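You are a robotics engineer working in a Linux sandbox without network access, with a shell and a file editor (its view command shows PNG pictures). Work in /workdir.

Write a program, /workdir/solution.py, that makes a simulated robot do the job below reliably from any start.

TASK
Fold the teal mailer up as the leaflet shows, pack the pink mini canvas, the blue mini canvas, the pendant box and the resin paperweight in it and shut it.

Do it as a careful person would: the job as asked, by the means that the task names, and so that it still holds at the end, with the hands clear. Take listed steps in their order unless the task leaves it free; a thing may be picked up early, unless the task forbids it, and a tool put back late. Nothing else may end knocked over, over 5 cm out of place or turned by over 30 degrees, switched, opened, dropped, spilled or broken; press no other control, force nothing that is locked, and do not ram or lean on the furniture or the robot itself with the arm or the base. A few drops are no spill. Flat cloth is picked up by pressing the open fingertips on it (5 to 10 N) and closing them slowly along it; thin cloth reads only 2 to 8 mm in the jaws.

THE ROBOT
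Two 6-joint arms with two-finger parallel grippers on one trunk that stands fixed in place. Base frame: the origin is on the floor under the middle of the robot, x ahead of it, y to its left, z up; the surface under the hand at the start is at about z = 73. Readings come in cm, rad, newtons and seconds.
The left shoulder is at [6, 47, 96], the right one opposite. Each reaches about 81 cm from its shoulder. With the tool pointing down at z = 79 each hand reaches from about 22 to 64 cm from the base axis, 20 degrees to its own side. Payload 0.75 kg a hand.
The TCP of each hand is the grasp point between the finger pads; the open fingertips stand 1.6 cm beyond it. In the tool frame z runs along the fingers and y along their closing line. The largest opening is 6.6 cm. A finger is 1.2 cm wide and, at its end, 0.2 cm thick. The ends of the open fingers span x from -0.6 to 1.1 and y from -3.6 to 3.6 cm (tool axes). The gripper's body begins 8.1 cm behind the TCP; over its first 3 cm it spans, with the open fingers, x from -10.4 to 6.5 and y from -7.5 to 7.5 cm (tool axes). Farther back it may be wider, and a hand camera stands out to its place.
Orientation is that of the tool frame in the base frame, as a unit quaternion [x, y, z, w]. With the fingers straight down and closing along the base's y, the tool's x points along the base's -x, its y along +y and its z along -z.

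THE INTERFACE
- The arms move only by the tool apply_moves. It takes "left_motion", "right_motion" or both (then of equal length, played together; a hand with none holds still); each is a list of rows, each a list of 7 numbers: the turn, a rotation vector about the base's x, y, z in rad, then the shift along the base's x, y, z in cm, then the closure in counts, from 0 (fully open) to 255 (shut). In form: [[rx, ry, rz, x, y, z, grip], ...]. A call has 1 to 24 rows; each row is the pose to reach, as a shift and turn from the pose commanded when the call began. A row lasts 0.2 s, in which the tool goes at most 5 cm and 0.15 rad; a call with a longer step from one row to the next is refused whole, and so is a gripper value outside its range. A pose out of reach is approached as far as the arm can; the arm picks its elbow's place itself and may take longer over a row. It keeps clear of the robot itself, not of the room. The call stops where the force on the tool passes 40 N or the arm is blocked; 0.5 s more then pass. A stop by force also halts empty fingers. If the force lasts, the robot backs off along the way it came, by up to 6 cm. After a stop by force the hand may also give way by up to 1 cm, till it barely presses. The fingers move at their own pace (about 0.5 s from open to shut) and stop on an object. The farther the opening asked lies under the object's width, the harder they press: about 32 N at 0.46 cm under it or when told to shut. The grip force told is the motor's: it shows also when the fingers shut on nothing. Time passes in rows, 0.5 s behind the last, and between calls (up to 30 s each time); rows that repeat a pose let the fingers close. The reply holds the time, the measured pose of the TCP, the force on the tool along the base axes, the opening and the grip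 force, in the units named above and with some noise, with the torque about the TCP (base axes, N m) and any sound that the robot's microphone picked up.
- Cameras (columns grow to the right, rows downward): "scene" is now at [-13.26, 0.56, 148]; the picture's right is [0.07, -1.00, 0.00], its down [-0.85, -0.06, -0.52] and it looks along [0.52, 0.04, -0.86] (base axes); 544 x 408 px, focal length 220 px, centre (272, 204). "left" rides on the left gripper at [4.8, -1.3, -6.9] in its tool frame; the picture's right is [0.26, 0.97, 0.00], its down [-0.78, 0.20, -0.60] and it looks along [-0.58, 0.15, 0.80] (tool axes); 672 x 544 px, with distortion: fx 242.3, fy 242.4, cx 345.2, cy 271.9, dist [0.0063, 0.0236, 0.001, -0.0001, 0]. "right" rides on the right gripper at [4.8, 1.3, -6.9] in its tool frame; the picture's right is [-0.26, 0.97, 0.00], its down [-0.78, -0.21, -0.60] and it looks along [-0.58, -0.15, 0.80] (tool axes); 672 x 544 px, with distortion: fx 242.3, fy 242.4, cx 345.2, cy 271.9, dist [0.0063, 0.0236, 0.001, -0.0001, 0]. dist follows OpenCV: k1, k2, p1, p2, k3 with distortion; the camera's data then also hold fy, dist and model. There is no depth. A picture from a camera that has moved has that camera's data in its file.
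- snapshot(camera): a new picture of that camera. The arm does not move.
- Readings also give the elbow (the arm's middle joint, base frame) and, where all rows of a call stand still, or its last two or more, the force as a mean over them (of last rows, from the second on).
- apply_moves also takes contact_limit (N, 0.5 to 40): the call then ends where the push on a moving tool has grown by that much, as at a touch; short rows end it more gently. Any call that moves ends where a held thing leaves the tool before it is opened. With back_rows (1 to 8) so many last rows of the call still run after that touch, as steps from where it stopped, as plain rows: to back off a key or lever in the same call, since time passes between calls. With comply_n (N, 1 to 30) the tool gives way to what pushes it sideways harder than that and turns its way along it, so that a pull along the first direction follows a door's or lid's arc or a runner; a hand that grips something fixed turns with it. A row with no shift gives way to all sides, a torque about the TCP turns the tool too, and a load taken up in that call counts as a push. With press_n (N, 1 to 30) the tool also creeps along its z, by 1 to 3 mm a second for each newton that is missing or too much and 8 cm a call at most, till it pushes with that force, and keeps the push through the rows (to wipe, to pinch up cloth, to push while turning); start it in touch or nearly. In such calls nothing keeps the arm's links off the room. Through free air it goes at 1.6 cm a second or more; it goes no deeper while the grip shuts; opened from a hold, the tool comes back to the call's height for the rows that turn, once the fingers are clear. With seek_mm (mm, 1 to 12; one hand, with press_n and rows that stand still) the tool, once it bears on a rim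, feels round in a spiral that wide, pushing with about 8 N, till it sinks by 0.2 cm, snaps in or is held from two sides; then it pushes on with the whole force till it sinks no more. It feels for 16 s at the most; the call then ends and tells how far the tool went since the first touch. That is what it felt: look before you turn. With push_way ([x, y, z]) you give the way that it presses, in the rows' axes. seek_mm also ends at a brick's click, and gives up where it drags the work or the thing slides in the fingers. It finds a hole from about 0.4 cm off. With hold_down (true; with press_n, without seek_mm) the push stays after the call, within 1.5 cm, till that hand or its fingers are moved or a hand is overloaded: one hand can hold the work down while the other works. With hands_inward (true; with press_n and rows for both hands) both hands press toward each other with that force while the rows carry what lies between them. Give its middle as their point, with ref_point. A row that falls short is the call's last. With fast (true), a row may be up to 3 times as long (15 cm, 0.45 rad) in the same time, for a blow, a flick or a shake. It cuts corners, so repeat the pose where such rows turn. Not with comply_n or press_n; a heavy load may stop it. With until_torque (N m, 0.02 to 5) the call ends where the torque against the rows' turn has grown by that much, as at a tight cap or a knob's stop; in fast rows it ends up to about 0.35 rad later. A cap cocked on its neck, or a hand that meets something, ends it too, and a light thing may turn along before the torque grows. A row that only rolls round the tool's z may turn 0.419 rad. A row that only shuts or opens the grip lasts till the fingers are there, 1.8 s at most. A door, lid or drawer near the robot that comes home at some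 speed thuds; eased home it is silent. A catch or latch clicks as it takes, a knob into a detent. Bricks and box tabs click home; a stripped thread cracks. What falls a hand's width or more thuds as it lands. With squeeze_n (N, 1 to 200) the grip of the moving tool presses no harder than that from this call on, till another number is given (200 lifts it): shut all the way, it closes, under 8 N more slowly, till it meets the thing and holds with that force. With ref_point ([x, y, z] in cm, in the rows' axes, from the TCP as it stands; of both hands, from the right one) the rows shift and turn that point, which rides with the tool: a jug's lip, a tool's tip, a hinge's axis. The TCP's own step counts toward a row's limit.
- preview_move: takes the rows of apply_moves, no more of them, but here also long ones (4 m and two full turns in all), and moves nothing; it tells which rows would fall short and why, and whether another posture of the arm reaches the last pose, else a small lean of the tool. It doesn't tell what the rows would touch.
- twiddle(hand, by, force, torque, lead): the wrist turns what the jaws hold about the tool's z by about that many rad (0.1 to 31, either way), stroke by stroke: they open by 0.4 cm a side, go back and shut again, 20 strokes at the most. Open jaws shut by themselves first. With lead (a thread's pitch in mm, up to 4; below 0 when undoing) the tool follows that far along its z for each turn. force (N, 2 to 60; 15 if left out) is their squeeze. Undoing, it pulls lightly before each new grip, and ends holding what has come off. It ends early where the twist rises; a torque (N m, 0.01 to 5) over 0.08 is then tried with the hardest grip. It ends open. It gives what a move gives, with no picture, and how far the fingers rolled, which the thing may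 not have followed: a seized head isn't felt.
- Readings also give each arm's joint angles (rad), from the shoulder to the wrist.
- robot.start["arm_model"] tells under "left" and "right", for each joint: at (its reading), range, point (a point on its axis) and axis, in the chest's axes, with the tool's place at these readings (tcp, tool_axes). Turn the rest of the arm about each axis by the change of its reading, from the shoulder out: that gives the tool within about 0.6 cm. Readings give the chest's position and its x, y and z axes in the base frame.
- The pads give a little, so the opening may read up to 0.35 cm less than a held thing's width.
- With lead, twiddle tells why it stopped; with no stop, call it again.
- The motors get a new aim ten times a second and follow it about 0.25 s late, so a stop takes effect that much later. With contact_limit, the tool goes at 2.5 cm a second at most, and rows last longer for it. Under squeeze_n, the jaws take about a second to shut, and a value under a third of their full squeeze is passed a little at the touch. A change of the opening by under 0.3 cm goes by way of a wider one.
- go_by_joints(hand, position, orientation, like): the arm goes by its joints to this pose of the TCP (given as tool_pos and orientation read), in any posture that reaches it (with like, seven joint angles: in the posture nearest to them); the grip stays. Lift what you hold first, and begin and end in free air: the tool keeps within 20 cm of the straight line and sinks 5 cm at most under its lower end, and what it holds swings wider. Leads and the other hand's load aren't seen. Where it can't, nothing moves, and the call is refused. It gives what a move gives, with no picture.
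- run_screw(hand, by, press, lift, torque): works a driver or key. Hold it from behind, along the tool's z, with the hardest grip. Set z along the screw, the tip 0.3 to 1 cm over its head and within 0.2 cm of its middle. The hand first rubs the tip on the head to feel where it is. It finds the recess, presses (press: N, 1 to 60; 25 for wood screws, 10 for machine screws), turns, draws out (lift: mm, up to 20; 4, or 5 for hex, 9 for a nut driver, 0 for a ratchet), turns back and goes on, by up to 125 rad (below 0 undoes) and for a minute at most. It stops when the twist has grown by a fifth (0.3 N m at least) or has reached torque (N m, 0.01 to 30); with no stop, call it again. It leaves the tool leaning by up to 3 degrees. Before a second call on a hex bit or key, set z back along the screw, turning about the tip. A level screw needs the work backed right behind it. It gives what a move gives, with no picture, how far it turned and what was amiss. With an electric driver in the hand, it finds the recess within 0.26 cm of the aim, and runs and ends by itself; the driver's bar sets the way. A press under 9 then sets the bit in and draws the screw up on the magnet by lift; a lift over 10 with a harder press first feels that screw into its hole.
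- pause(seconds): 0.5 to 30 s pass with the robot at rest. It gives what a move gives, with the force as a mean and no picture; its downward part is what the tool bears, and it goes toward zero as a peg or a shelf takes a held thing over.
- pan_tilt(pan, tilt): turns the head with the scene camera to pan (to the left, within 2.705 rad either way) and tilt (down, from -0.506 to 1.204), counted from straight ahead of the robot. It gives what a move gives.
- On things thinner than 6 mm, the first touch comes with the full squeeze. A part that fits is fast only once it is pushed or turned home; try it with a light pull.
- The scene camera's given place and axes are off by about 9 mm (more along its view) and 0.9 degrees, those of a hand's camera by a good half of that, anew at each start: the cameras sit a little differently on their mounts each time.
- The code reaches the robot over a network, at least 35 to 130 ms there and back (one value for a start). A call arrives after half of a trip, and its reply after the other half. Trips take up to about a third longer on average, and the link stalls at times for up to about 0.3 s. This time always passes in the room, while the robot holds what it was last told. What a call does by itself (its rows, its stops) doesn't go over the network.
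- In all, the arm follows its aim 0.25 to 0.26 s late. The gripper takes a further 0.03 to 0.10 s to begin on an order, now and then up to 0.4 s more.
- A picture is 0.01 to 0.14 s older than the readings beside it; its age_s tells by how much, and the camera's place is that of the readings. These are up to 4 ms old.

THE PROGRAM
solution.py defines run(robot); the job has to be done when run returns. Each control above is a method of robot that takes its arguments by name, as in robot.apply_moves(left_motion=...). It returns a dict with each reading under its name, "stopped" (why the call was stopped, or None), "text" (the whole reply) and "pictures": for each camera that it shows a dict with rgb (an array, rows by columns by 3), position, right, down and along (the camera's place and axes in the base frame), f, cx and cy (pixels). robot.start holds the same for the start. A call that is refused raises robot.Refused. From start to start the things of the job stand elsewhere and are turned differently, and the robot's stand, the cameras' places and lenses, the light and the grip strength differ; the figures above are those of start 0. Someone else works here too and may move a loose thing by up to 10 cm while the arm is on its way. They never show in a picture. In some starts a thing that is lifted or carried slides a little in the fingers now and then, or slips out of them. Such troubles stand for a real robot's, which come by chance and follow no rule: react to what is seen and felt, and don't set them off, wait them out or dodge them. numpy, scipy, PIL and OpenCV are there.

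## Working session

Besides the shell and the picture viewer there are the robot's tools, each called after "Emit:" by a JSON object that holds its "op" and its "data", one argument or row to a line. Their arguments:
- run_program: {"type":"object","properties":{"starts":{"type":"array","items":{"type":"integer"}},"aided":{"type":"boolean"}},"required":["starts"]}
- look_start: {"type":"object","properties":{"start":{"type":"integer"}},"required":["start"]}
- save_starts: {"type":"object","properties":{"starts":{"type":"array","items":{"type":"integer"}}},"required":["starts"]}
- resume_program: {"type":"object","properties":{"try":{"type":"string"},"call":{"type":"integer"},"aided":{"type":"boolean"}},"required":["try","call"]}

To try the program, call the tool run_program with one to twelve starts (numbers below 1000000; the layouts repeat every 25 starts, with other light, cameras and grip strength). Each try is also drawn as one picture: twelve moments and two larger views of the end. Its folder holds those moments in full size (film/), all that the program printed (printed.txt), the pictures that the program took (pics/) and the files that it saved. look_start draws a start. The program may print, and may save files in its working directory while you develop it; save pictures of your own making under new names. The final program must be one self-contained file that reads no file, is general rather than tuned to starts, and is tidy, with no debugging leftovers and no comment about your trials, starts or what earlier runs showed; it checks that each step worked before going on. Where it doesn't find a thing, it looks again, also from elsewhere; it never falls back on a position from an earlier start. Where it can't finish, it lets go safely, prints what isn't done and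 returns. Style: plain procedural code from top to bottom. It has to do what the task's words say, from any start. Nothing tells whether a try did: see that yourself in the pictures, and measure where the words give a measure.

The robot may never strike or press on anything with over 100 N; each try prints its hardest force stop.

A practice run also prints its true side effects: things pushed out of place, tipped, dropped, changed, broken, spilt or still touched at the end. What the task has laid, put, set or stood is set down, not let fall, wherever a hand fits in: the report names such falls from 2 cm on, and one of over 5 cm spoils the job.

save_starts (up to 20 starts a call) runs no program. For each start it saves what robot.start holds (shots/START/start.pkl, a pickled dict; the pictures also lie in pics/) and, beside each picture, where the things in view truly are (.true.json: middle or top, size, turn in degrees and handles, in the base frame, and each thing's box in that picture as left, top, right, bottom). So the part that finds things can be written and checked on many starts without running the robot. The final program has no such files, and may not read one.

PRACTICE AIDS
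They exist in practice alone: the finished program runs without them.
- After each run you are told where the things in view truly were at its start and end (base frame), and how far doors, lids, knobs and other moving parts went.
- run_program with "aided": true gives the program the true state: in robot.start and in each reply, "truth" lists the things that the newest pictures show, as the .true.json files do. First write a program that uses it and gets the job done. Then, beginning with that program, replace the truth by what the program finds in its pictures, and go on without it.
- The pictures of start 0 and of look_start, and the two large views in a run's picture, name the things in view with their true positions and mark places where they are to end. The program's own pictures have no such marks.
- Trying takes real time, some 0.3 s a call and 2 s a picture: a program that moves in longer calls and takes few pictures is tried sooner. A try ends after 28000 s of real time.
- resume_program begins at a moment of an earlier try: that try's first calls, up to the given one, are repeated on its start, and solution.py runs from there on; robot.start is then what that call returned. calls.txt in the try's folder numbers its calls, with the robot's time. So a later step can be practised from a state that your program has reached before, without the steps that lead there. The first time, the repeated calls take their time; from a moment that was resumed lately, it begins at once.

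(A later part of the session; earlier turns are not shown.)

```bash
cd /workdir/dev; cat p_pack.py p_shut.py p_main.py
```

```text
# ---------------------------------------------------------------- packing
# name -> where its top is to be in the mailer frame: the canvases side by side, the small things on them
BERTHS = {'pink canvas': (-3.1, 0.2, 1.88), 'blue canvas': (3.1, 0.2, 1.88), 'pendant box': (-3.0, 0.2, 3.68), 'paperweight': (3.0, 0.2, 3.68)}
SYMMETRY = {'pink canvas': 180, 'blue canvas': 180, 'pendant box': 90, 'paperweight': 30}
LEAST_COLOUR = {'pink canvas': 0.03, 'blue canvas': 0.12, 'pendant box': 0.2, 'paperweight': 0.06}


def hold_of(name, way, pitch):
    """The tool's pose on a thing, in the frame of its top face, with the wrist leaning toward the camera's side by pitch."""
    turn = turn_about(UP, way) @ frame(-UP, [-1, 0, 0]) @ turn_about([0, 1, 0], -pitch)
    return pose(turn, UP * (0.4 - THINGS[name][2]) - turn @ tip_of())


def covered(pic, place, radii):
    """The share of some rings round a place on the table at which a picture of the head's camera does not show the bare table."""
    rings = np.array([(r * cosine(a), r * sine(a), 0) for r in radii for a in range(0, 360, 20)])
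    colour = sample(channels(pic)['white'], project(pic, camera_of(pic), (rings + [*place[:2], TABLE])[None]))[0]
    return np.mean((colour.min(1) < 0.72) | (np.ptp(colour, axis=1) > 0.15))


def see_thing(name):
    """A thing's pose, on the board or on the bare table, and the picture of the head's camera that shows it; or None."""
    for pan, tilt in ((0.0, 0.98), (-0.35, 0.9), (0.45, 0.95)):
        note(S['robot'].pan_tilt(pan=pan, tilt=tilt))
        pic = snapshot('scene')
        spot, share = spot_thing(name, pic, camera_of(pic), (45, 4), (23, 44), TABLE + THINGS[name][2] + BOARD / 2)
        if share > LEAST_COLOUR[name]:
            T = fit_thing(name, pic, camera_of(pic), spot, 0)[0]
            T[2, 3] = TABLE + THINGS[name][2] + BOARD * (covered(pic, T[:2, 3] + (0.8, 0), [5.2]) > 0.35)
            return T, pic
    return None, pic


def look_at_thing(hand, name, near):
    """A thing's pose as a hand's camera shows it, turned as nearly as its shape allows like the pose expected; or None."""
    pic = snapshot(hand)
    cam = true_pose(hand) @ S['mount'][hand]
    spot, share = spot_thing(name, pic, cam, near[:2, 3], (12, 12), near[2, 3])
    T, match = fit_thing(name, pic, cam, spot, 0.4)
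    if share < LEAST_COLOUR[name] or match < 0.45:
        return None
    period = SYMMETRY[name]
    turn = 0 if name == 'paperweight' else (yaw_of(T) - yaw_of(near) + period / 2) % period - period / 2
    return pose(turn_about(UP, yaw_of(near) + turn), [*T[:2, 3], near[2, 3]])


def holds(hand, name):
    return abs(S['now'][hand + '_grip_width'] - THINGS[name][0]) < 0.7


def reach_of(hand, T):
    """How far the wrist is from the shoulder."""
    return np.linalg.norm(T[:3, 3] - 20 * T[:3, 2] - S['chain'][hand]['points'][1])


def choose_hold(name, T):
    """The hand and the hold that take a thing most easily. The left hand with a pitch of 25 can pack it straight away."""
    best = np.inf, None
    for cost, hand, pitch, skew in ((0, 'left', 25, 0), (1.0, 'right', 25, 0), (1.3, 'right', 38, 0), (1.4, 'left', 38, 0),
                                    (1.8, 'right', 38, 18), (1.8, 'right', 38, -18), (1.9, 'left', 38, 18), (1.9, 'left', 38, -18)):
        for way in range(skew, 360 + skew, SYMMETRY[name]):
            grasp = T @ hold_of(name, way, pitch)
            if cost < best[0] and reach_of(hand, grasp) < 61:
                ease = cost + strain(hand, [shifted(grasp, 5 * UP), grasp]) + 0.02 * max(0, reach_of(hand, grasp) - 50)
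                best = min(best, (ease, (hand, way, pitch)), key=lambda b: b[0])
    return best[1]


def let_go(hand, opening, rise=6):
    unpinch(hand, opening)
    move(hand, shifted(aim_of(hand), rise * UP))


def take_thing(hand, name, T, hold):
    """Looks at a thing from just above, grasps and lifts it. Gives the pose at which it lay, or None if the hand does not have it."""
    S['shift'][hand], S['twist'][hand] = np.zeros(3), S['usual'][hand]
    travel(hand, shifted(T @ hold, 5 * UP), grip=0, then=[T @ hold])
    seen = look_at_thing(hand, name, T)
    if seen is None or apart(seen, T) > 8 or strain(hand, [seen @ hold]) > 3.5:
        return None
    if apart(seen, T) > 1.5:
        move(hand, shifted(seen @ hold, 4 * UP))
        again = look_at_thing(hand, name, seen)
        seen = seen if again is None else again
    grasp = seen @ hold
    move(hand, shifted(grasp, 2.2 * UP))
    settle(hand, shifted(grasp, 2.2 * UP))
    move(hand, grasp, step=1.2)
    settle(hand, grasp, 0.3, 1)
    move(hand, *[aim_of(hand)] * 6, grip=255, squeeze_n=20, touching=True)
    if holds(hand, name):
        move(hand, shifted(grasp, 3.2 * UP))
    if holds(hand, name):
        return seen
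    let_go(hand, 6.6)
    return None


def set_down(hand, name, T, opening):
    """Lowers what the hand holds till the tool is at a pose, and lets go. Tells whether the hand still had it there."""
    move(hand, shifted(T, 1.5 * UP), step=2.5)
    settle(hand, shifted(T, 1.5 * UP))
    move(hand, shifted(T, -0.2 * UP), step=1, touching=True)
    had = holds(hand, name)
    let_go(hand, opening, 8)
    return had


def relay_place(hand, name, hold, pic, error):
    """A clear place on the table where this hand can set a thing down and the left hand can easily take it.
    error is how far things truly lie from where the picture of the head's camera shows them."""
    shoulder = S['chain'][hand]['points'][1]
    options = []
    for x in np.arange(30.0, 50, 1.5):
        for y in np.arange(-3.0, 17, 1.5):
            place = np.array([x, y, TABLE + THINGS[name][2]])
            facing = np.degrees(np.arctan2(*(shoulder - place)[1::-1]) - np.arctan2(hold[1, 0], hold[0, 0]))
            T = pose(turn_about(UP, facing), place)
            far = min(reach_of('left', T @ hold_of(name, way, 25)) for way in range(0, 360, SYMMETRY[name]))
            options.append((30 * covered(pic, place - error, (0, 2.5, 4.5, 6)) + max(0, reach_of(hand, T @ hold) - 56) + max(0, far - 54)
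                            + 0.3 * max(0, y - 11) + 0.5 * max(0, 34 - x), T))
    return min(options, key=lambda o: o[0])[1]


def berth_of(name):
    return S['mailer'] @ pose(np.eye(3), BERTHS[name])


def lies_inside(T):
    return T is not None and (np.abs((np.linalg.inv(S['mailer']) @ T)[:2, 3]) < (7, 4.5)).all()


def stow(name):
    """Carries what the left hand holds into the mailer. Tells whether it then lies there."""
    hold = hold_of(name, 0, 25)

    def over(x, y):
        return S['mailer'] @ pose(np.eye(3), [x, y, 7.6 + THINGS[name][2]]) @ hold

    travel('left', over(15, -7), TABLE + 6, then=[over(*BERTHS[name][:2]), berth_of(name) @ hold])
    if not (holds('left', name) and see_mailer({'back': 2, 'lid': 2})):
        return False
    if apart(aim_of('left'), over(15, -7)) > 5:
        travel('left', over(15, -7), TABLE + 6, then=[over(*BERTHS[name][:2]), berth_of(name) @ hold])
    move('left', over(*BERTHS[name][:2]))
    look('left', {'back': 2, 'lid': 2})
    if not (holds('left', name) and set_down('left', name, berth_of(name) @ hold, THINGS[name][0] + 0.75)):
        return False
    move('left', over(BERTHS[name][0], -2), grip=0)
    return see_mailer({'back': 2, 'lid': 2}) and lies_inside(look_at_thing('left', name, berth_of(name)))


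def pack(name):
    """Puts a thing into the mailer. What the left hand cannot take as it lies is first set down nearer to it."""
    if not station(44, 37, -65, 4):
        return False
    T = None
    for attempt in range(5):
        if T is None:
            if attempt or true_pose('left')[1, 3] < 22:
                park('left')
            park('right')
            T, pic = see_thing(name)
            if T is None or lies_inside(T):
                return T is not None
        choice = choose_hold(name, T)
        if choice is None:
            return False
        hand, way, pitch = choice
        if hand == 'left' or true_pose('left')[1, 3] < 28:
            park('right' if hand == 'left' else 'left')
        hold = hold_of(name, way, pitch)
        seen = take_thing(hand, name, T, hold)
        if seen is None:
            T = None
        elif (hand, pitch) == ('left', 25):
            if stow(name):
                return True
            T = None
        else:
            error = (seen - T)[:3, 3]
            T = relay_place(hand, name, hold, pic, error * (np.linalg.norm(error) < 4.5))
            travel(hand, shifted(T @ hold, 4.3 * UP), TABLE + 6, then=[T @ hold])
            T = T if holds(hand, name) and set_down(hand, name, T @ hold, 6.6) else None
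    return False


# ---------------------------------------------------------------- the wings, the tuck flap and the lid
def on_rim(height, back=0.0, dive=19):
    """The right tool's pose with its shut fingers over the top of the right wall, reaching straight out from the shoulder."""
    point = (S['mailer'] @ [9.5, -3, 6.3 + height, 1])[:3]
    out = unit((point - S['shift']['right'] - S['chain']['right']['points'][0]) * (1, 1, 0))
    turn = frame(out * cosine(dive) - UP * sine(dive), np.cross(UP, out)) @ S['twist']['right']
    return pose(turn, point - back * out - turn @ [1.2, 0, -0.2])


def pin_down():
    """Holds the mailer down by its right wall with the right hand. Tells whether the hand bears on it."""
    if not (travel('right', on_rim(9, 14, 55), TABLE + 14, grip=255) and move('right', on_rim(4, 6))):
        return False
    look('right', None, 0.1, 1.5)
    move('right', on_rim(2))
    settle('right', on_rim(2))
    for depth in (0.8, 1.5, 2.2):
        move('right', on_rim(-depth), step=1, touching=True)
        if true_pose('right')[2, 3] - aim_of('right')[2, 3] > 0.8:
            return True
    return False


def unpin():
    move('right', on_rim(2), touching=True)
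    rebase('right')
    move('right', on_rim(4, 6), on_rim(9, 14, 55))


def on_card(name, spot, slant, s, angle, back=0.0):
    """The tool's pose with its tips at a spot of a panel that is folded by this angle. The fingers come from the blank's lid end, slanted toward its x."""
    turns, shifts = fold({**S['angles'], name: angle})
    k, out = NAMES.index(name), np.array([sine(slant), cosine(slant), 0])
    return at(turns[k] @ (np.array([*spot, 0]) + back * out) + shifts[k], turns[k] @ frame(-out, s * UP), tip_of())


def crease_flap(name, spot, slants, peak, rest, seconds):
    """Pinches a flap of the lid, bends it to the peak, holds it there and eases it back. Tells whether it was held all the way."""
    def way(s, slant):
        start = angle_of(name)
        return [on_card(name, spot, slant, s, start, 6)] + [on_card(name, spot, slant, s, a) for a in np.linspace(start, peak, 5)]

    def bent(start, end):
        return [on_card(name, spot, slant, s, a) for a, in stepwise([[start], [end]])]

    s, slant = min([(s, slant) for s in (1, -1) for slant in slants], key=lambda c: strain('left', way(*c)))
    if not come_to(lambda: way(s, slant), {name: 6, 'lid': 4}):
        return False
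    start = angle_of(name)
    move('left', on_card(name, spot, slant, s, start, 4), on_card(name, spot, slant, s, start), grip=counts(4.5))
    held = pinch('left', on_card(name, spot, slant, s, start))
    if held:
        move('left', *bent(start, peak), touching=True, turn=0.09)
        held = has_card('left') and apart(true_pose('left'), on_card(name, spot, slant, s, peak)) < 4
        wait(seconds)
        move('left', *bent(peak, rest), touching=True, turn=0.09)
        S['angles'][name] = rest
    unpinch('left')
    move('left', on_card(name, spot, slant, s, angle_of(name), 7))
    return held


def fold_wing(side):
    """Bends a wing of the lid inward while the other hand holds the mailer."""
    name, sign = 'wing' + side, outward(side)[0]
    if not station(*((41, 27, 92) if side == 'R' else (43, 25, -88)), 2):
        return False
    done = (hold_lid('L') if side == 'R' else pin_down()) and crease_flap(name, (11.4 * sign, 18.6), [60 * sign], 147, 100, 24)
    if side == 'R':
        leave_lid()
    else:
        unpin()
    park('right')
    if done:
        S['angles'][name] = 85
    return see_mailer({name: 5 if done else 48, 'lid': 4}, 1.2) and done and angle_of(name) > 72


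def fold_tuck():
    done = station(43, 33, -28) and crease_flap('tuck', (0, 25.7), [0, 15, -15], 112, 56, 0.5)
    return see_mailer({'tuck': 24, 'lid': 6}) and done and angle_of('tuck') > 30


def on_lid(back, lid, point, turn, tip):
    """The tool's pose that puts a tip at a point, both point and turn being given as on the flat blank and riding with the lid."""
    turns, shifts = fold({'back': back, 'lid': lid})
    k = NAMES.index('lid')
    return at(turns[k] @ point + shifts[k], turns[k] @ turn, tip)


def cupping(s, back, lid, tuck, lean):
    """The pose and grip that put one fingertip on the lid's back and the other on the tuck flap's, the hand leaning toward the lid's back."""
    tip = np.array([0, 23.15 + 3.5 * cosine(tuck) + 0.14 * sine(tuck), 3.5 * sine(tuck) - 0.14 * cosine(tuck)])
    along, closing = np.array([0, -cosine(lean), sine(lean)]), np.array([0, sine(lean), cosine(lean)])
    opening = np.clip((tip[2] + 0.14) / closing[2] + np.interp(tuck, (70, 100), (1.2, 0)), 0, 6.6)
    return on_lid(back, lid, tip, frame(along, s * closing), tip_of(s, opening)), counts(opening)


def shut_lid():
    """Holds the tuck flap bent in with one finger while the other brings the lid down, then presses the lid home."""
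    def stops():
        back, lid, tuck = angle_of('back'), angle_of('lid'), angle_of('tuck')
        return [(back, lid, tuck - 10, 25), (back, lid, 80, 30), (back, lid + 8, 108, 38), (90, max(lid + 12, 24), 109, 42), (90, 66, 109, 42), (90, 71, 106, 42)]

    def poised(s, back):
        T = cupping(s, *stops()[0])[0]
        return shifted(T, -back * T[:3, 2])

    def on_top(lid, lean, opening):
        turn = frame([0, -cosine(lean), sine(lean)], s * np.array([0, sine(lean), cosine(lean)]))
        return on_lid(90, lid, np.array([0, 19.1, -0.14]), turn, tip_of(-s, opening)), counts(opening)

    if not station(43, 34, -26, 4):
        return False
    s = better_way_round(lambda s: [cupping(s, *stop)[0] for stop in stops()])
    if not come_to(lambda: [poised(s, 5)] + [cupping(s, *stop)[0] for stop in stops()], {'tuck': 6, 'lid': 4}):
        return False
    move('left', poised(s, 1.5), grip=cupping(s, *stops()[0])[1])
    look('left', {'tuck': 4, 'lid': 3}, 0.8)
    settle('left', poised(s, 0.3), 0.15)
    gently = {'touching': True, 'step': 1.2, 'turn': 0.07}
    going = play({'left': [cupping(s, *stop) for stop in stops()[:1] + stepwise(stops(), 5)]}, **gently)
    if going and apart(true_pose('left'), aim_of('left')) < 1.8:
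        if play({'left': [on_top(*stop) for stop in stepwise([(71, 42, 4.8), (75, 56, 4.8), (78, 70, 5.6), (81, 80, 6.6), (96, 88, 6.6)], 4)]}, **gently):
            wait(15)
    lift_off('left', 8, grip=0)
    S['angles'].update(back=90, lid=20, tuck=60)
    travel('left', at([0, -14, 16], frame([0, 1, -0.9], [s, 0, 0]), tip_of()), TABLE + 22)
    S['angles'].update(lid=90, tuck=90)
    if look('left', {'lid': 78}) and angle_of('lid') > 84:
        return True
    S['angles'].update(lid=25, tuck=58)
    return find_mailer({'lid': 66, 'tuck': 30}) and angle_of('lid') > 84


# ---------------------------------------------------------------- the job
def job():
    """The steps in their order: what each is, and the call that does it and tells whether it worked."""
    return [('find the mailer', find_mailer),
            ('fold the front wall up', fold_front),
            ('fold the back wall up and its right ear in', fold_back),
            ('fold the left back ear in', fold_ear, 'bearL'),
            ('fold the left front ear in', fold_ear, 'fearL'),
            ('fold the right front ear in', fold_ear, 'fearR'),
            ('raise the side walls', crease_sides),
            ('lock the right side wall', close_side, 'R'),
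            ('lock the left side wall', close_side, 'L'),
            ('bend the right wing of the lid', fold_wing, 'R'),
            ('bend the left wing of the lid', fold_wing, 'L'),
            *[('pack the ' + name, pack, name) for name in THINGS],
            ('bend the tuck flap', fold_tuck),
            ('shut the lid', shut_lid)]


def clear_hands():
    """Sets down whatever a hand still holds, and takes both hands away."""
    for hand in HANDS:
        if S['grip'][hand] and S['now'][hand + '_grip_width'] > 3.5 and S['now'][hand + '_grip_force'] > 5:
            T = aim_of(hand)
            move(hand, shifted(T, UP * (TABLE + 1 - T[2, 3])), contact_limit=8)
        if S['grip'][hand]:
            unpinch(hand, 6.6)
        park(hand)


def run(robot):
    begin(robot)
    steps = job()
    try:
        park('right')
        while steps and any(steps[0][1](*steps[0][2:]) for _ in range(4)):
            steps.pop(0)
    except robot.Refused as refusal:
        print('A move was refused:', refusal)
    clear_hands()
    print('Not done: ' + ', '.join(step[0] for step in steps) if steps else 'The mailer is folded, packed and shut.')
```

```bash
cd /workdir/dev; cat p_model.py p_see.py p_finger.py
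```

```text
# ---------------------------------------------------------------- the mailer's shape
# Mailer frame: origin under the middle of the floor panel, x along the long side, y toward the lid.
CARD = 0.28
TABLE = 73.0


def mirrored(half):
    return half + [(-x, y) for x, y in reversed(half)]


def make_panels():
    """name -> (parent, point on the crease, axis of the fold, outline in the flat blank)"""
    panels = {
        'floor': (None, None, None, mirrored([(9.82, -5.9), (9.82, 5.9)])),
        'front': ('floor', (0, -5.9), (-1, 0), mirrored([(0.4, -10.62), (0.9, -11.05), (1.08, -11.62), (9.5, -11.62), (9.5, -5.9)])),
        'back': ('floor', (0, 5.9), (1, 0), mirrored([(9.5, 5.9), (9.5, 11.7)])),
        'lid': ('back', (0, 11.7), (1, 0), mirrored([(8.67, 11.7), (8.67, 23.15)])),
        'tuck': ('lid', (0, 23.15), (1, 0), mirrored([(8.2, 23.15), (8.2, 26.1), (7.95, 27.05), (7.25, 27.85), (6.1, 28.25)])),
    }
    ear = [(9.5, 6.15), (14.5, 6.15), (14.88, 6.53), (14.88, 9.8), (12.45, 11.18), (9.5, 11.4)]
    for s, side in ((-1, 'L'), (1, 'R')):
        for name, parent, x0, outline in (
                ('fear', 'front', 9.5, [(x, -y) for x, y in ear]),
                ('bear', 'back', 9.5, ear),
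                ('outer', 'floor', 9.82, [(9.82, -5.9), (15.64, -5.9), (15.64, 5.9), (9.82, 5.9)]),
                ('top', 'outer' + side, 15.64, [(15.64, -5.58), (16.32, -5.58), (16.32, 5.58), (15.64, 5.58)]),
                ('inner', 'top' + side, 16.32, [(16.32, -5.55), (21.75, -5.35), (21.75, 5.35), (16.32, 5.55)]),
                ('wing', 'lid', 8.67, [(8.67, 11.85), (9.8, 12.12), (11.0, 12.9), (12.2, 14.35), (13.55, 16.8), (13.55, 20.7), (8.67, 22.42)])):
            panels[name + side] = (parent, (s * x0, 0), (0, -s), [(s * x, y) for x, y in outline])
    return panels


PANELS = make_panels()
NAMES = list(PANELS)
SLOTS = [[(sx * x, sy * y) for x, y in ((8.89, 1.86), (9.35, 1.86), (9.35, 4.29), (8.89, 4.29))] for sx in (-1, 1) for sy in (-1, 1)]


def make_chart():
    """A raster of the flat blank (20 cells a cm) that holds each panel's number, and points along all panel edges."""
    chart = np.full((900, 960), -1, np.int8)
    rim = []
    for k, name in enumerate(NAMES):
        for hole, outline in enumerate([PANELS[name][3]] + (SLOTS if name == 'floor' else [])):
            poly = np.array(outline, float)
            cv2.fillPoly(chart, [np.round((poly + (24, 14)) * 320).astype(np.int32)], -1 if hole else k, shift=4)
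            ahead = np.roll(poly, -1, 0)
            turn = np.sign(np.sum(poly[:, 0] * ahead[:, 1] - poly[:, 1] * ahead[:, 0])) * (-1 if hole else 1)
            for a, b in zip(poly, ahead):
                length = np.linalg.norm(b - a)
                along = (b - a) / length
                count = int(length / 0.4)
                rim += [(k, *(a + (b - a) * (i + 0.5) / count), *along, turn) for i in range(count)]
    return chart, np.array(rim)


CHART, RIM = make_chart()


def fold(angles):
    """Each panel's turn and shift in the mailer frame, for crease angles in degrees."""
    turns, shifts = {'floor': np.eye(3)}, {'floor': np.array([0, 0, CARD / 2])}
    for name in NAMES[1:]:
        parent, point, axis, _ = PANELS[name]
        turn = cv2.Rodrigues(np.array([*axis, 0.0]) * np.radians(angles.get(name, 0.0)))[0]
        point = np.array([*point, 0.0])
        turns[name] = turns[parent] @ turn
        shifts[name] = shifts[parent] + turns[parent] @ (point - turn @ point)
    return np.array([turns[n] for n in NAMES]), np.array([shifts[n] for n in NAMES])


def on_panel(angles, name, x, y, up=0.0):
    """Where the blank's point (x, y) lies in the mailer frame."""
    turns, shifts = fold(angles)
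    k = NAMES.index(name)
    return turns[k] @ [x, y, up] + shifts[k]


def surface(angles):
    """Points all over the mailer, in its own frame."""
    turns, shifts = fold(angles)
    row, col = np.mgrid[8:900:32, 12:960:32].reshape(2, -1)
    k = CHART[row, col]
    flat = np.c_[col / 20 - 24, row / 20 - 14, 0 * row][k >= 0]
    return np.einsum('ijk,ik->ij', turns[k[k >= 0]], flat) + shifts[k[k >= 0]]


def cast(shape, eye, rays):
    """The panel that each ray meets first (-1 for none)."""
    first, nearest = np.full(len(rays), -1), np.full(len(rays), np.inf)
    for k, (turn, shift) in enumerate(zip(*shape)):
        o, d = (eye - shift) @ turn, rays @ turn
        t = (np.sign(o[2]) * CARD / 2 - o[2]) / np.where(np.abs(d[:, 2]) < 1e-9, 1e-9, d[:, 2])
        col = np.clip((o[0] + t * d[:, 0] + 24) * 20 + 0.5, 0, 959).astype(int)
        row = np.clip((o[1] + t * d[:, 1] + 14) * 20 + 0.5, 0, 899).astype(int)
        hit = (CHART[row, col] == k) & (t > 0) & (t < nearest)
        first[hit], nearest[hit] = k, t[hit]
    return first


# ---------------------------------------------------------------- cameras
# A pose is a 4 x 4 matrix; a camera's columns are the picture's right, its down, its view and its place.
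def pose(turn, place):
    T = np.eye(4)
    T[:3, :3], T[:3, 3] = turn, place
    return T


def nudge(v):
    return pose(cv2.Rodrigues(np.array(v[:3], float))[0], v[3:6])


def camera_of(pic):
    u, _, vt = np.linalg.svd(np.array([pic['right'], pic['down'], pic['along']], float).T)
    return pose(u @ vt, pic['position'])


def distort(pic, x, y):
    k1, k2, p1, p2, k3 = pic.get('dist', (0, 0, 0, 0, 0))
    r = np.minimum(x * x + y * y, 6.0)
    g = 1 + r * (k1 + r * (k2 + r * k3))
    return x * g + 2 * p1 * x * y + p2 * (r + 2 * x * x), y * g + p1 * (r + 2 * y * y) + 2 * p2 * x * y


def project(pic, cam, points):
    c = (np.asarray(points, float) - cam[:3, 3]) @ cam[:3, :3]
    z = np.maximum(c[..., 2], 1e-2)
    x, y = distort(pic, c[..., 0] / z, c[..., 1] / z)
    return np.stack([pic['f'] * x + pic['cx'], pic.get('fy', pic['f']) * y + pic['cy']], -1)


def rays_of(pic, cam, pixels):
    x0, y0 = (pixels[:, 0] - pic['cx']) / pic['f'], (pixels[:, 1] - pic['cy']) / pic.get('fy', pic['f'])
    x0, y0 = np.clip(x0, -2.2, 2.2), np.clip(y0, -2.2, 2.2)
    x, y = x0, y0
    for _ in range(12):
        xd, yd = distort(pic, x, y)
        x, y = x + 0.55 * (x0 - xd), y + 0.55 * (y0 - yd)
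    return np.c_[x, y, np.ones_like(x)] @ cam[:3, :3].T


def sample(image, pixels):
    pixels = np.clip(pixels, -1e4, 1e4).astype(np.float32)
    return cv2.remap(image, pixels[..., 0], pixels[..., 1], cv2.INTER_LINEAR, borderMode=cv2.BORDER_REPLICATE)


def in_picture(pic, pixels, margin):
    h, w = pic['rgb'].shape[:2]
    return (pixels[..., 0] > margin) & (pixels[..., 0] < w - 1 - margin) & (pixels[..., 1] > margin) & (pixels[..., 1] < h - 1 - margin)


def channels(pic):
    """Adds to a picture how teal and how bright each pixel is, with the table's colour taken as white."""
    if 'teal' not in pic:
        rgb = cv2.GaussianBlur(pic['rgb'].astype(np.float32), (0, 0), 0.7)
        flat = rgb[::4, ::4].reshape(-1, 3)
        pale = flat[flat.min(1) > 0.6 * flat.max(1)]
        pale = pale[pale.sum(1) >= np.percentile(pale.sum(1), 75)] if len(pale) > 50 else flat
        cast_of_light = np.median(flat[flat.min(1) >= np.percentile(flat.min(1), 96)], 0) + 1
        pic['white'] = rgb / np.maximum(cast_of_light * np.median(pale, 0).mean() / cast_of_light.mean(), 60).astype(np.float32)
        pic['teal'] = (pic['white'][..., 1] + pic['white'][..., 2]) / 2 - pic['white'][..., 0]
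        pic['light'], pic['bright'] = pic['white'].mean(2), pic['white'].max(2)
        pic['is_teal'] = (pic['teal'] > 0.05) & (pic['teal'] > 0.35 * pic['light'])
    return pic


# ---------------------------------------------------------------- fitting the mailer to a picture
def rim_points(shape, eye, rim):
    """Points on the panels' edges, on the face that the eye sees, and the edges' directions."""
    k = rim[:, 0].astype(int)
    turns, shifts = shape[0][k], shape[1][k]
    face = np.sign(np.einsum('ij,ij->i', eye - shifts, turns[:, :, 2]))
    points = np.einsum('ijk,ik->ij', turns, np.c_[rim[:, 1:3], face * CARD / 2]) + shifts
    return points, np.einsum('ijk,ik->ij', turns[:, :, :2], rim[:, 3:5]), face


def outline_in(pic, cam, angles):
    """The edge points that lie on the mailer's outline in this picture, clear of the dark fingers, with their pixels and outward normals."""
    shape = fold(angles)
    points, along, face = rim_points(shape, cam[:3, 3], RIM)
    uv = project(pic, cam, points)
    step = project(pic, cam, points + 0.05 * along) - uv
    scale = np.linalg.norm(step, axis=1) + 1e-9
    normal = np.c_[-step[:, 1], step[:, 0]] / scale[:, None] * (face * RIM[:, 5])[:, None]
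    keep = in_picture(pic, uv, 6) & ((points - cam[:3, 3]) @ cam[:3, 2] > 1) & (scale > 0.03)
    for off, want in ((-1.5, RIM[:, 0]), (2.0, -1), (4.0, -1)):
        keep &= cast(shape, cam[:3, 3], rays_of(pic, cam, uv + off * normal)) == want
    keep &= sample(pic['bright'], np.array([uv + off * normal for off in (3, 6, 10)])).max(0) > 0.3
    return RIM[keep], uv[keep], normal[keep]


def find_edges(pic, uv, normal, reach):
    """Along each normal, the nearest step from teal to something pale. Gives its offset and whether there is one."""
    offs = np.arange(-reach - 7, reach + 8.0)
    line = uv[:, None] + offs[None, :, None] * normal[:, None]
    teal, light = sample(pic['teal'], line), sample(pic['light'], line)
    inside = sample(pic['is_teal'].astype(np.float32), line) > 0.5
    drop = np.zeros_like(teal)
    drop[:, 1:-1] = teal[:, :-2] - teal[:, 2:]
    mid = np.arange(7, len(offs) - 7)
    pale = np.max([light[:, mid + i] - np.maximum(teal[:, mid + i], 0) for i in (2, 4, 7)], 0)
    good = ((drop[:, mid] >= drop[:, mid - 1]) & (drop[:, mid] > drop[:, mid + 1]) & (drop[:, mid] > 0.2 * teal[:, mid - 3])
            & inside[:, mid - 3] & (teal[:, mid + 3] < 0.45 * teal[:, mid - 3]) & (pale > 0.33) & in_picture(pic, line[:, mid], 3))
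    best = mid[np.argmin(np.where(good, np.abs(offs[mid]), 1e3), 1)]
    rows = np.arange(len(uv))
    a, b, c = (drop[rows, best + i] for i in (-1, 0, 1))
    return offs[best] + np.clip(0.5 * (a - c) / np.minimum(a - 2 * b + c, -1e-6), -0.5, 0.5), good.any(1)


def fit_view(pic, view, slack, angles, loose, reaches, start=None):
    """Moves the camera and the loose creases till the outline matches the picture.
    view: offsets -> the camera in the mailer frame; slack: the doubts of these offsets; loose: crease -> doubt in degrees.
    Gives the offsets, the angles and how many outline points matched, of how many."""
    channels(pic)
    free, n = list(loose), len(slack)
    doubt = np.r_[slack, [loose[name] for name in free]]

    def state(v):
        w = v * doubt
        return view(w[:n]), {**angles, **{name: angles.get(name, 0.0) + d for name, d in zip(free, w[n:])}}

    v, matched, total = np.zeros(len(doubt)), 0, 0
    if start is not None:
        v[:n] = start / doubt[:n]
    for reach in reaches:
        rim, uv, normal = outline_in(pic, *state(v))
        total = len(rim)
        off, found = find_edges(pic, uv, normal, reach) if total >= 8 else (None, [])
        if np.sum(found) < 8:
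            return np.zeros(n), angles, 0, total
        rim, goal, normal = rim[found], (uv + off[:, None] * normal)[found], normal[found]

        def miss(u):
            c, a = state(u)
            return np.sum((project(pic, c, rim_points(fold(a), c[:3, 3], rim)[0]) - goal) * normal, 1)

        for _ in range(3):
            e = miss(v)
            J = np.array([(miss(v + 1e-3 * d) - e) / 1e-3 for d in np.eye(len(v))]).T
            width = max(0.7, reach / 4)
            w = 0.3 / width ** 2 / (1 + (e / width) ** 2)
            v = v - np.linalg.solve(J.T @ (J * w[:, None]) + np.eye(len(v)), J.T @ (w * e) + v)
        matched = int(np.sum(np.abs(miss(v)) < 1.3))
    return (v * doubt)[:n], state(v)[1], matched, total


# ---------------------------------------------------------------- finding the mailer
def silhouette_miss(pic, cam, angles):
    """How many of a grid of pixels gainsay this shape of the mailer."""
    if 'grid' not in channels(pic):
        h, w = pic['teal'].shape
        step = 2 if w < 600 else 6
        v, u = np.mgrid[2:h:step, 2:w:step].reshape(2, -1)
        pale = (pic['light'] > 0.4) & ~pic['is_teal']
        pic['grid'] = rays_of(pic, np.eye(4), np.c_[u, v].astype(float)), pic['is_teal'][v, u], pale[v, u]
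    rays, teal, pale = pic['grid']
    hit = cast(fold(angles), cam[:3, 3], rays @ cam[:3, :3].T) >= 0
    return int(np.sum(hit & pale) + np.sum(~hit & teal))


def search_mailer(pic, angles, yaws):
    """For each yaw, the place at which the mailer covers most teal in a picture of the head's camera; the likeliest first."""
    cam, points = camera_of(channels(pic)), surface(angles)
    score = cv2.GaussianBlur(pic['is_teal'] - 1.0 * ((pic['light'] > 0.4) & ~pic['is_teal']), (0, 0), 1.2).astype(np.float32)
    places = np.array([(x, y, TABLE) for x in np.arange(20, 64, 1.5) for y in np.arange(-14, 60, 1.5)])
    found = []
    for yaw in yaws:
        total = sample(score, project(pic, cam, places[:, None] + points @ turn_about(UP, yaw).T)).mean(1)
        found.append(flat_pose(*places[total.argmax(), :2], yaw))
    return sorted(found, key=lambda T: silhouette_miss(pic, np.linalg.inv(T) @ cam, angles))


def level(T):
    return flat_pose(T[0, 3], T[1, 3], yaw_of(T))


def mailer_in_scene(pic, angles, yaws):
    """The mailer's pose in a picture of the head's camera, or None."""
    fits = []
    for T in search_mailer(pic, angles, yaws)[:5]:
        cam = np.linalg.inv(T) @ camera_of(pic)
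        w, _, matched, total = fit_view(pic, lambda w: nudge(w) @ cam, [0.004, 0.004, 0.1, 2, 2, 0.6], angles, {}, (6, 4, 3, 3))
        fits.append((matched, total, level(T @ np.linalg.inv(nudge(w)))))
    matched, total, T = max(fits, key=lambda f: f[0])
    return T if matched > 0.3 * total and matched > 40 else None


def fit_hand_view(pic, view, slack, angles, loose, wide, start=None):
    """Fits the mailer to a hand camera's picture, and tries other angles for the loose creases."""
    reaches = (40, 28, 18, 12, 8, 5, 3, 3) if wide > 1 else (20, 12, 8, 5, 3, 3)
    near = {name: min(doubt, 8) for name, doubt in loose.items()}
    best = fit_view(pic, view, slack, angles, near, reaches, start)
    tried = {**dict.fromkeys(loose, 0.0), **best[1]}
    for name, doubt in loose.items():
        if doubt > 8:
            options = [a for a in angles.get(name, 0.0) + np.arange(-doubt, doubt + 1, 6.0) if a > -6] + [tried[name]]
            tried[name] = min(options, key=lambda a: silhouette_miss(pic, view(best[0]), {**tried, name: a}))
    if any(tried[name] != best[1].get(name) for name in loose):
        other = fit_view(pic, view, slack, tried, near, reaches[-5:], best[0])
        best = min(best, other, key=lambda f: silhouette_miss(pic, view(f[0]), f[1]))
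    return best


def seek_in_view(pic, view, slack, angles, loose):
    """Fits the mailer from the likeliest of many offsets."""
    trials = np.random.default_rng(0).normal(size=(160, len(slack))) * slack
    starts = [None] + sorted(trials, key=lambda w: silhouette_miss(pic, view(w), angles))[:3]
    return max((fit_hand_view(pic, view, slack, angles, loose, 2, w) for w in starts), key=lambda fit: fit[2] ** 2 / (fit[3] + 1))
# ---------------------------------------------------------------- where the hand camera sits on the hand
# Two straight edges of a shut finger in the tool frame (a point at the tip, and the slopes dx/dz and dy/dz) and the tip's own edge.
FINGER = [0.844, 0.195, 1.64, -0.208, -0.416, -0.127, -0.007, 0.35, -0.095]


def finger_edges(opening, shape=FINGER):
    """Short pieces (start, end) along the fingers' outlines, each with a point inside the finger."""
    x1, y1, z1, dx1, dy1, x0, y0, dx0, dy0 = shape
    pieces = []
    for s in (-1, 1):
        def at(x, y, z):
            return [x, s * (opening / 2 + y), z]
        for d in np.linspace(0.35, 4.0, 16):
            inside = at(0.25, 0.1 * d, z1 - d)
            pieces.append([at(x1 - dx1 * e, y1 - dy1 * e, z1 - e) for e in (d, d + 0.1)] + [inside])
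            pieces.append([at(x0 - dx0 * e, y0 - dy0 * e, z1 - e) for e in (d, d + 0.1)] + [inside])
        for f in np.linspace(0.25, 0.7, 8):
            pieces.append([at(x0 + (x1 - x0) * e, 0.0, z1) for e in (f, f + 0.05)] + [at(0.25, 0.2, z1 - 1)])
    return np.array(pieces)


def finger_steps(pic, mount, pieces, reach):
    """Where the dark fingers end along the normals of the pieces: pixels, normals, and whether it is clear there."""
    a, b, inside = project(pic, mount, pieces).transpose(1, 0, 2)
    normal = (b - a)[:, ::-1] * (1, -1) / np.linalg.norm(b - a, axis=1)[:, None]
    normal *= np.sign(np.sum(normal * (a - inside), 1))[:, None]
    offs = np.arange(-reach - 3, reach + 4.0)
    top = sample(channels(pic)['bright'], a[:, None] + offs[None, :, None] * normal[:, None])
    mid = np.arange(3, len(offs) - 3)
    rise = np.zeros_like(top)
    rise[:, 1:-1] = top[:, 2:] - top[:, :-2]
    good = ((rise[:, mid] >= rise[:, mid - 1]) & (rise[:, mid] > rise[:, mid + 1]) & (top[:, mid - 3] < 0.33)
            & (top[:, mid + 3] > 1.7 * top[:, mid - 3]) & (top[:, mid + 3] > 0.33) & (rise[:, mid] > 0.06))
    best = mid[np.argmin(np.where(good, np.abs(offs[mid]), 1e3), 1)]
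    p, q, r = (rise[np.arange(len(a)), best + i] for i in (-1, 0, 1))
    off = offs[best] + np.clip(0.5 * (p - r) / np.minimum(p - 2 * q + r, -1e-6), -0.5, 0.5)
    return a + off[:, None] * normal, normal, good.any(1)


def fit_mount(pic, mount, opening):
    """The camera's true pose in the tool frame, from the open fingers' outlines; and the share of them that matched."""
    pieces = finger_edges(opening)
    doubt = np.array([0.01, 0.01, 0.01, 0.4, 0.4, 0.4])
    v = np.zeros(6)
    for reach in (45, 30, 20, 12, 6, 4, 3):
        goal, normal, found = finger_steps(pic, mount @ nudge(v * doubt), pieces, reach)

        def miss(u):
            return np.sum((project(pic, mount @ nudge(u * doubt), pieces[:, 0]) - goal) * normal, 1)[found]

        for _ in range(4):
            e = miss(v)
            J = np.array([(miss(v + 1e-3 * d) - e) / 1e-3 for d in np.eye(6)]).T
            width = max(0.6, reach / 4)
            w = 0.5 / width ** 2 / (1 + (e / width) ** 2)
            v = v - np.linalg.solve(J.T @ (J * w[:, None]) + np.eye(6), J.T @ (w * e) + v)
    return mount @ nudge(v * doubt), np.sum(np.abs(miss(v)) < 1.2) / len(pieces)


def nominal_mount(hand):
    s = 1 if hand == 'left' else -1
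    along, right = np.array([-0.577, 0.153 * s, 0.802]), np.array([0.256 * s, 0.967, 0.0])
    return camera_of({'right': right, 'down': np.cross(along, right), 'along': along, 'position': [4.8, -1.28 * s, -6.93]})
```

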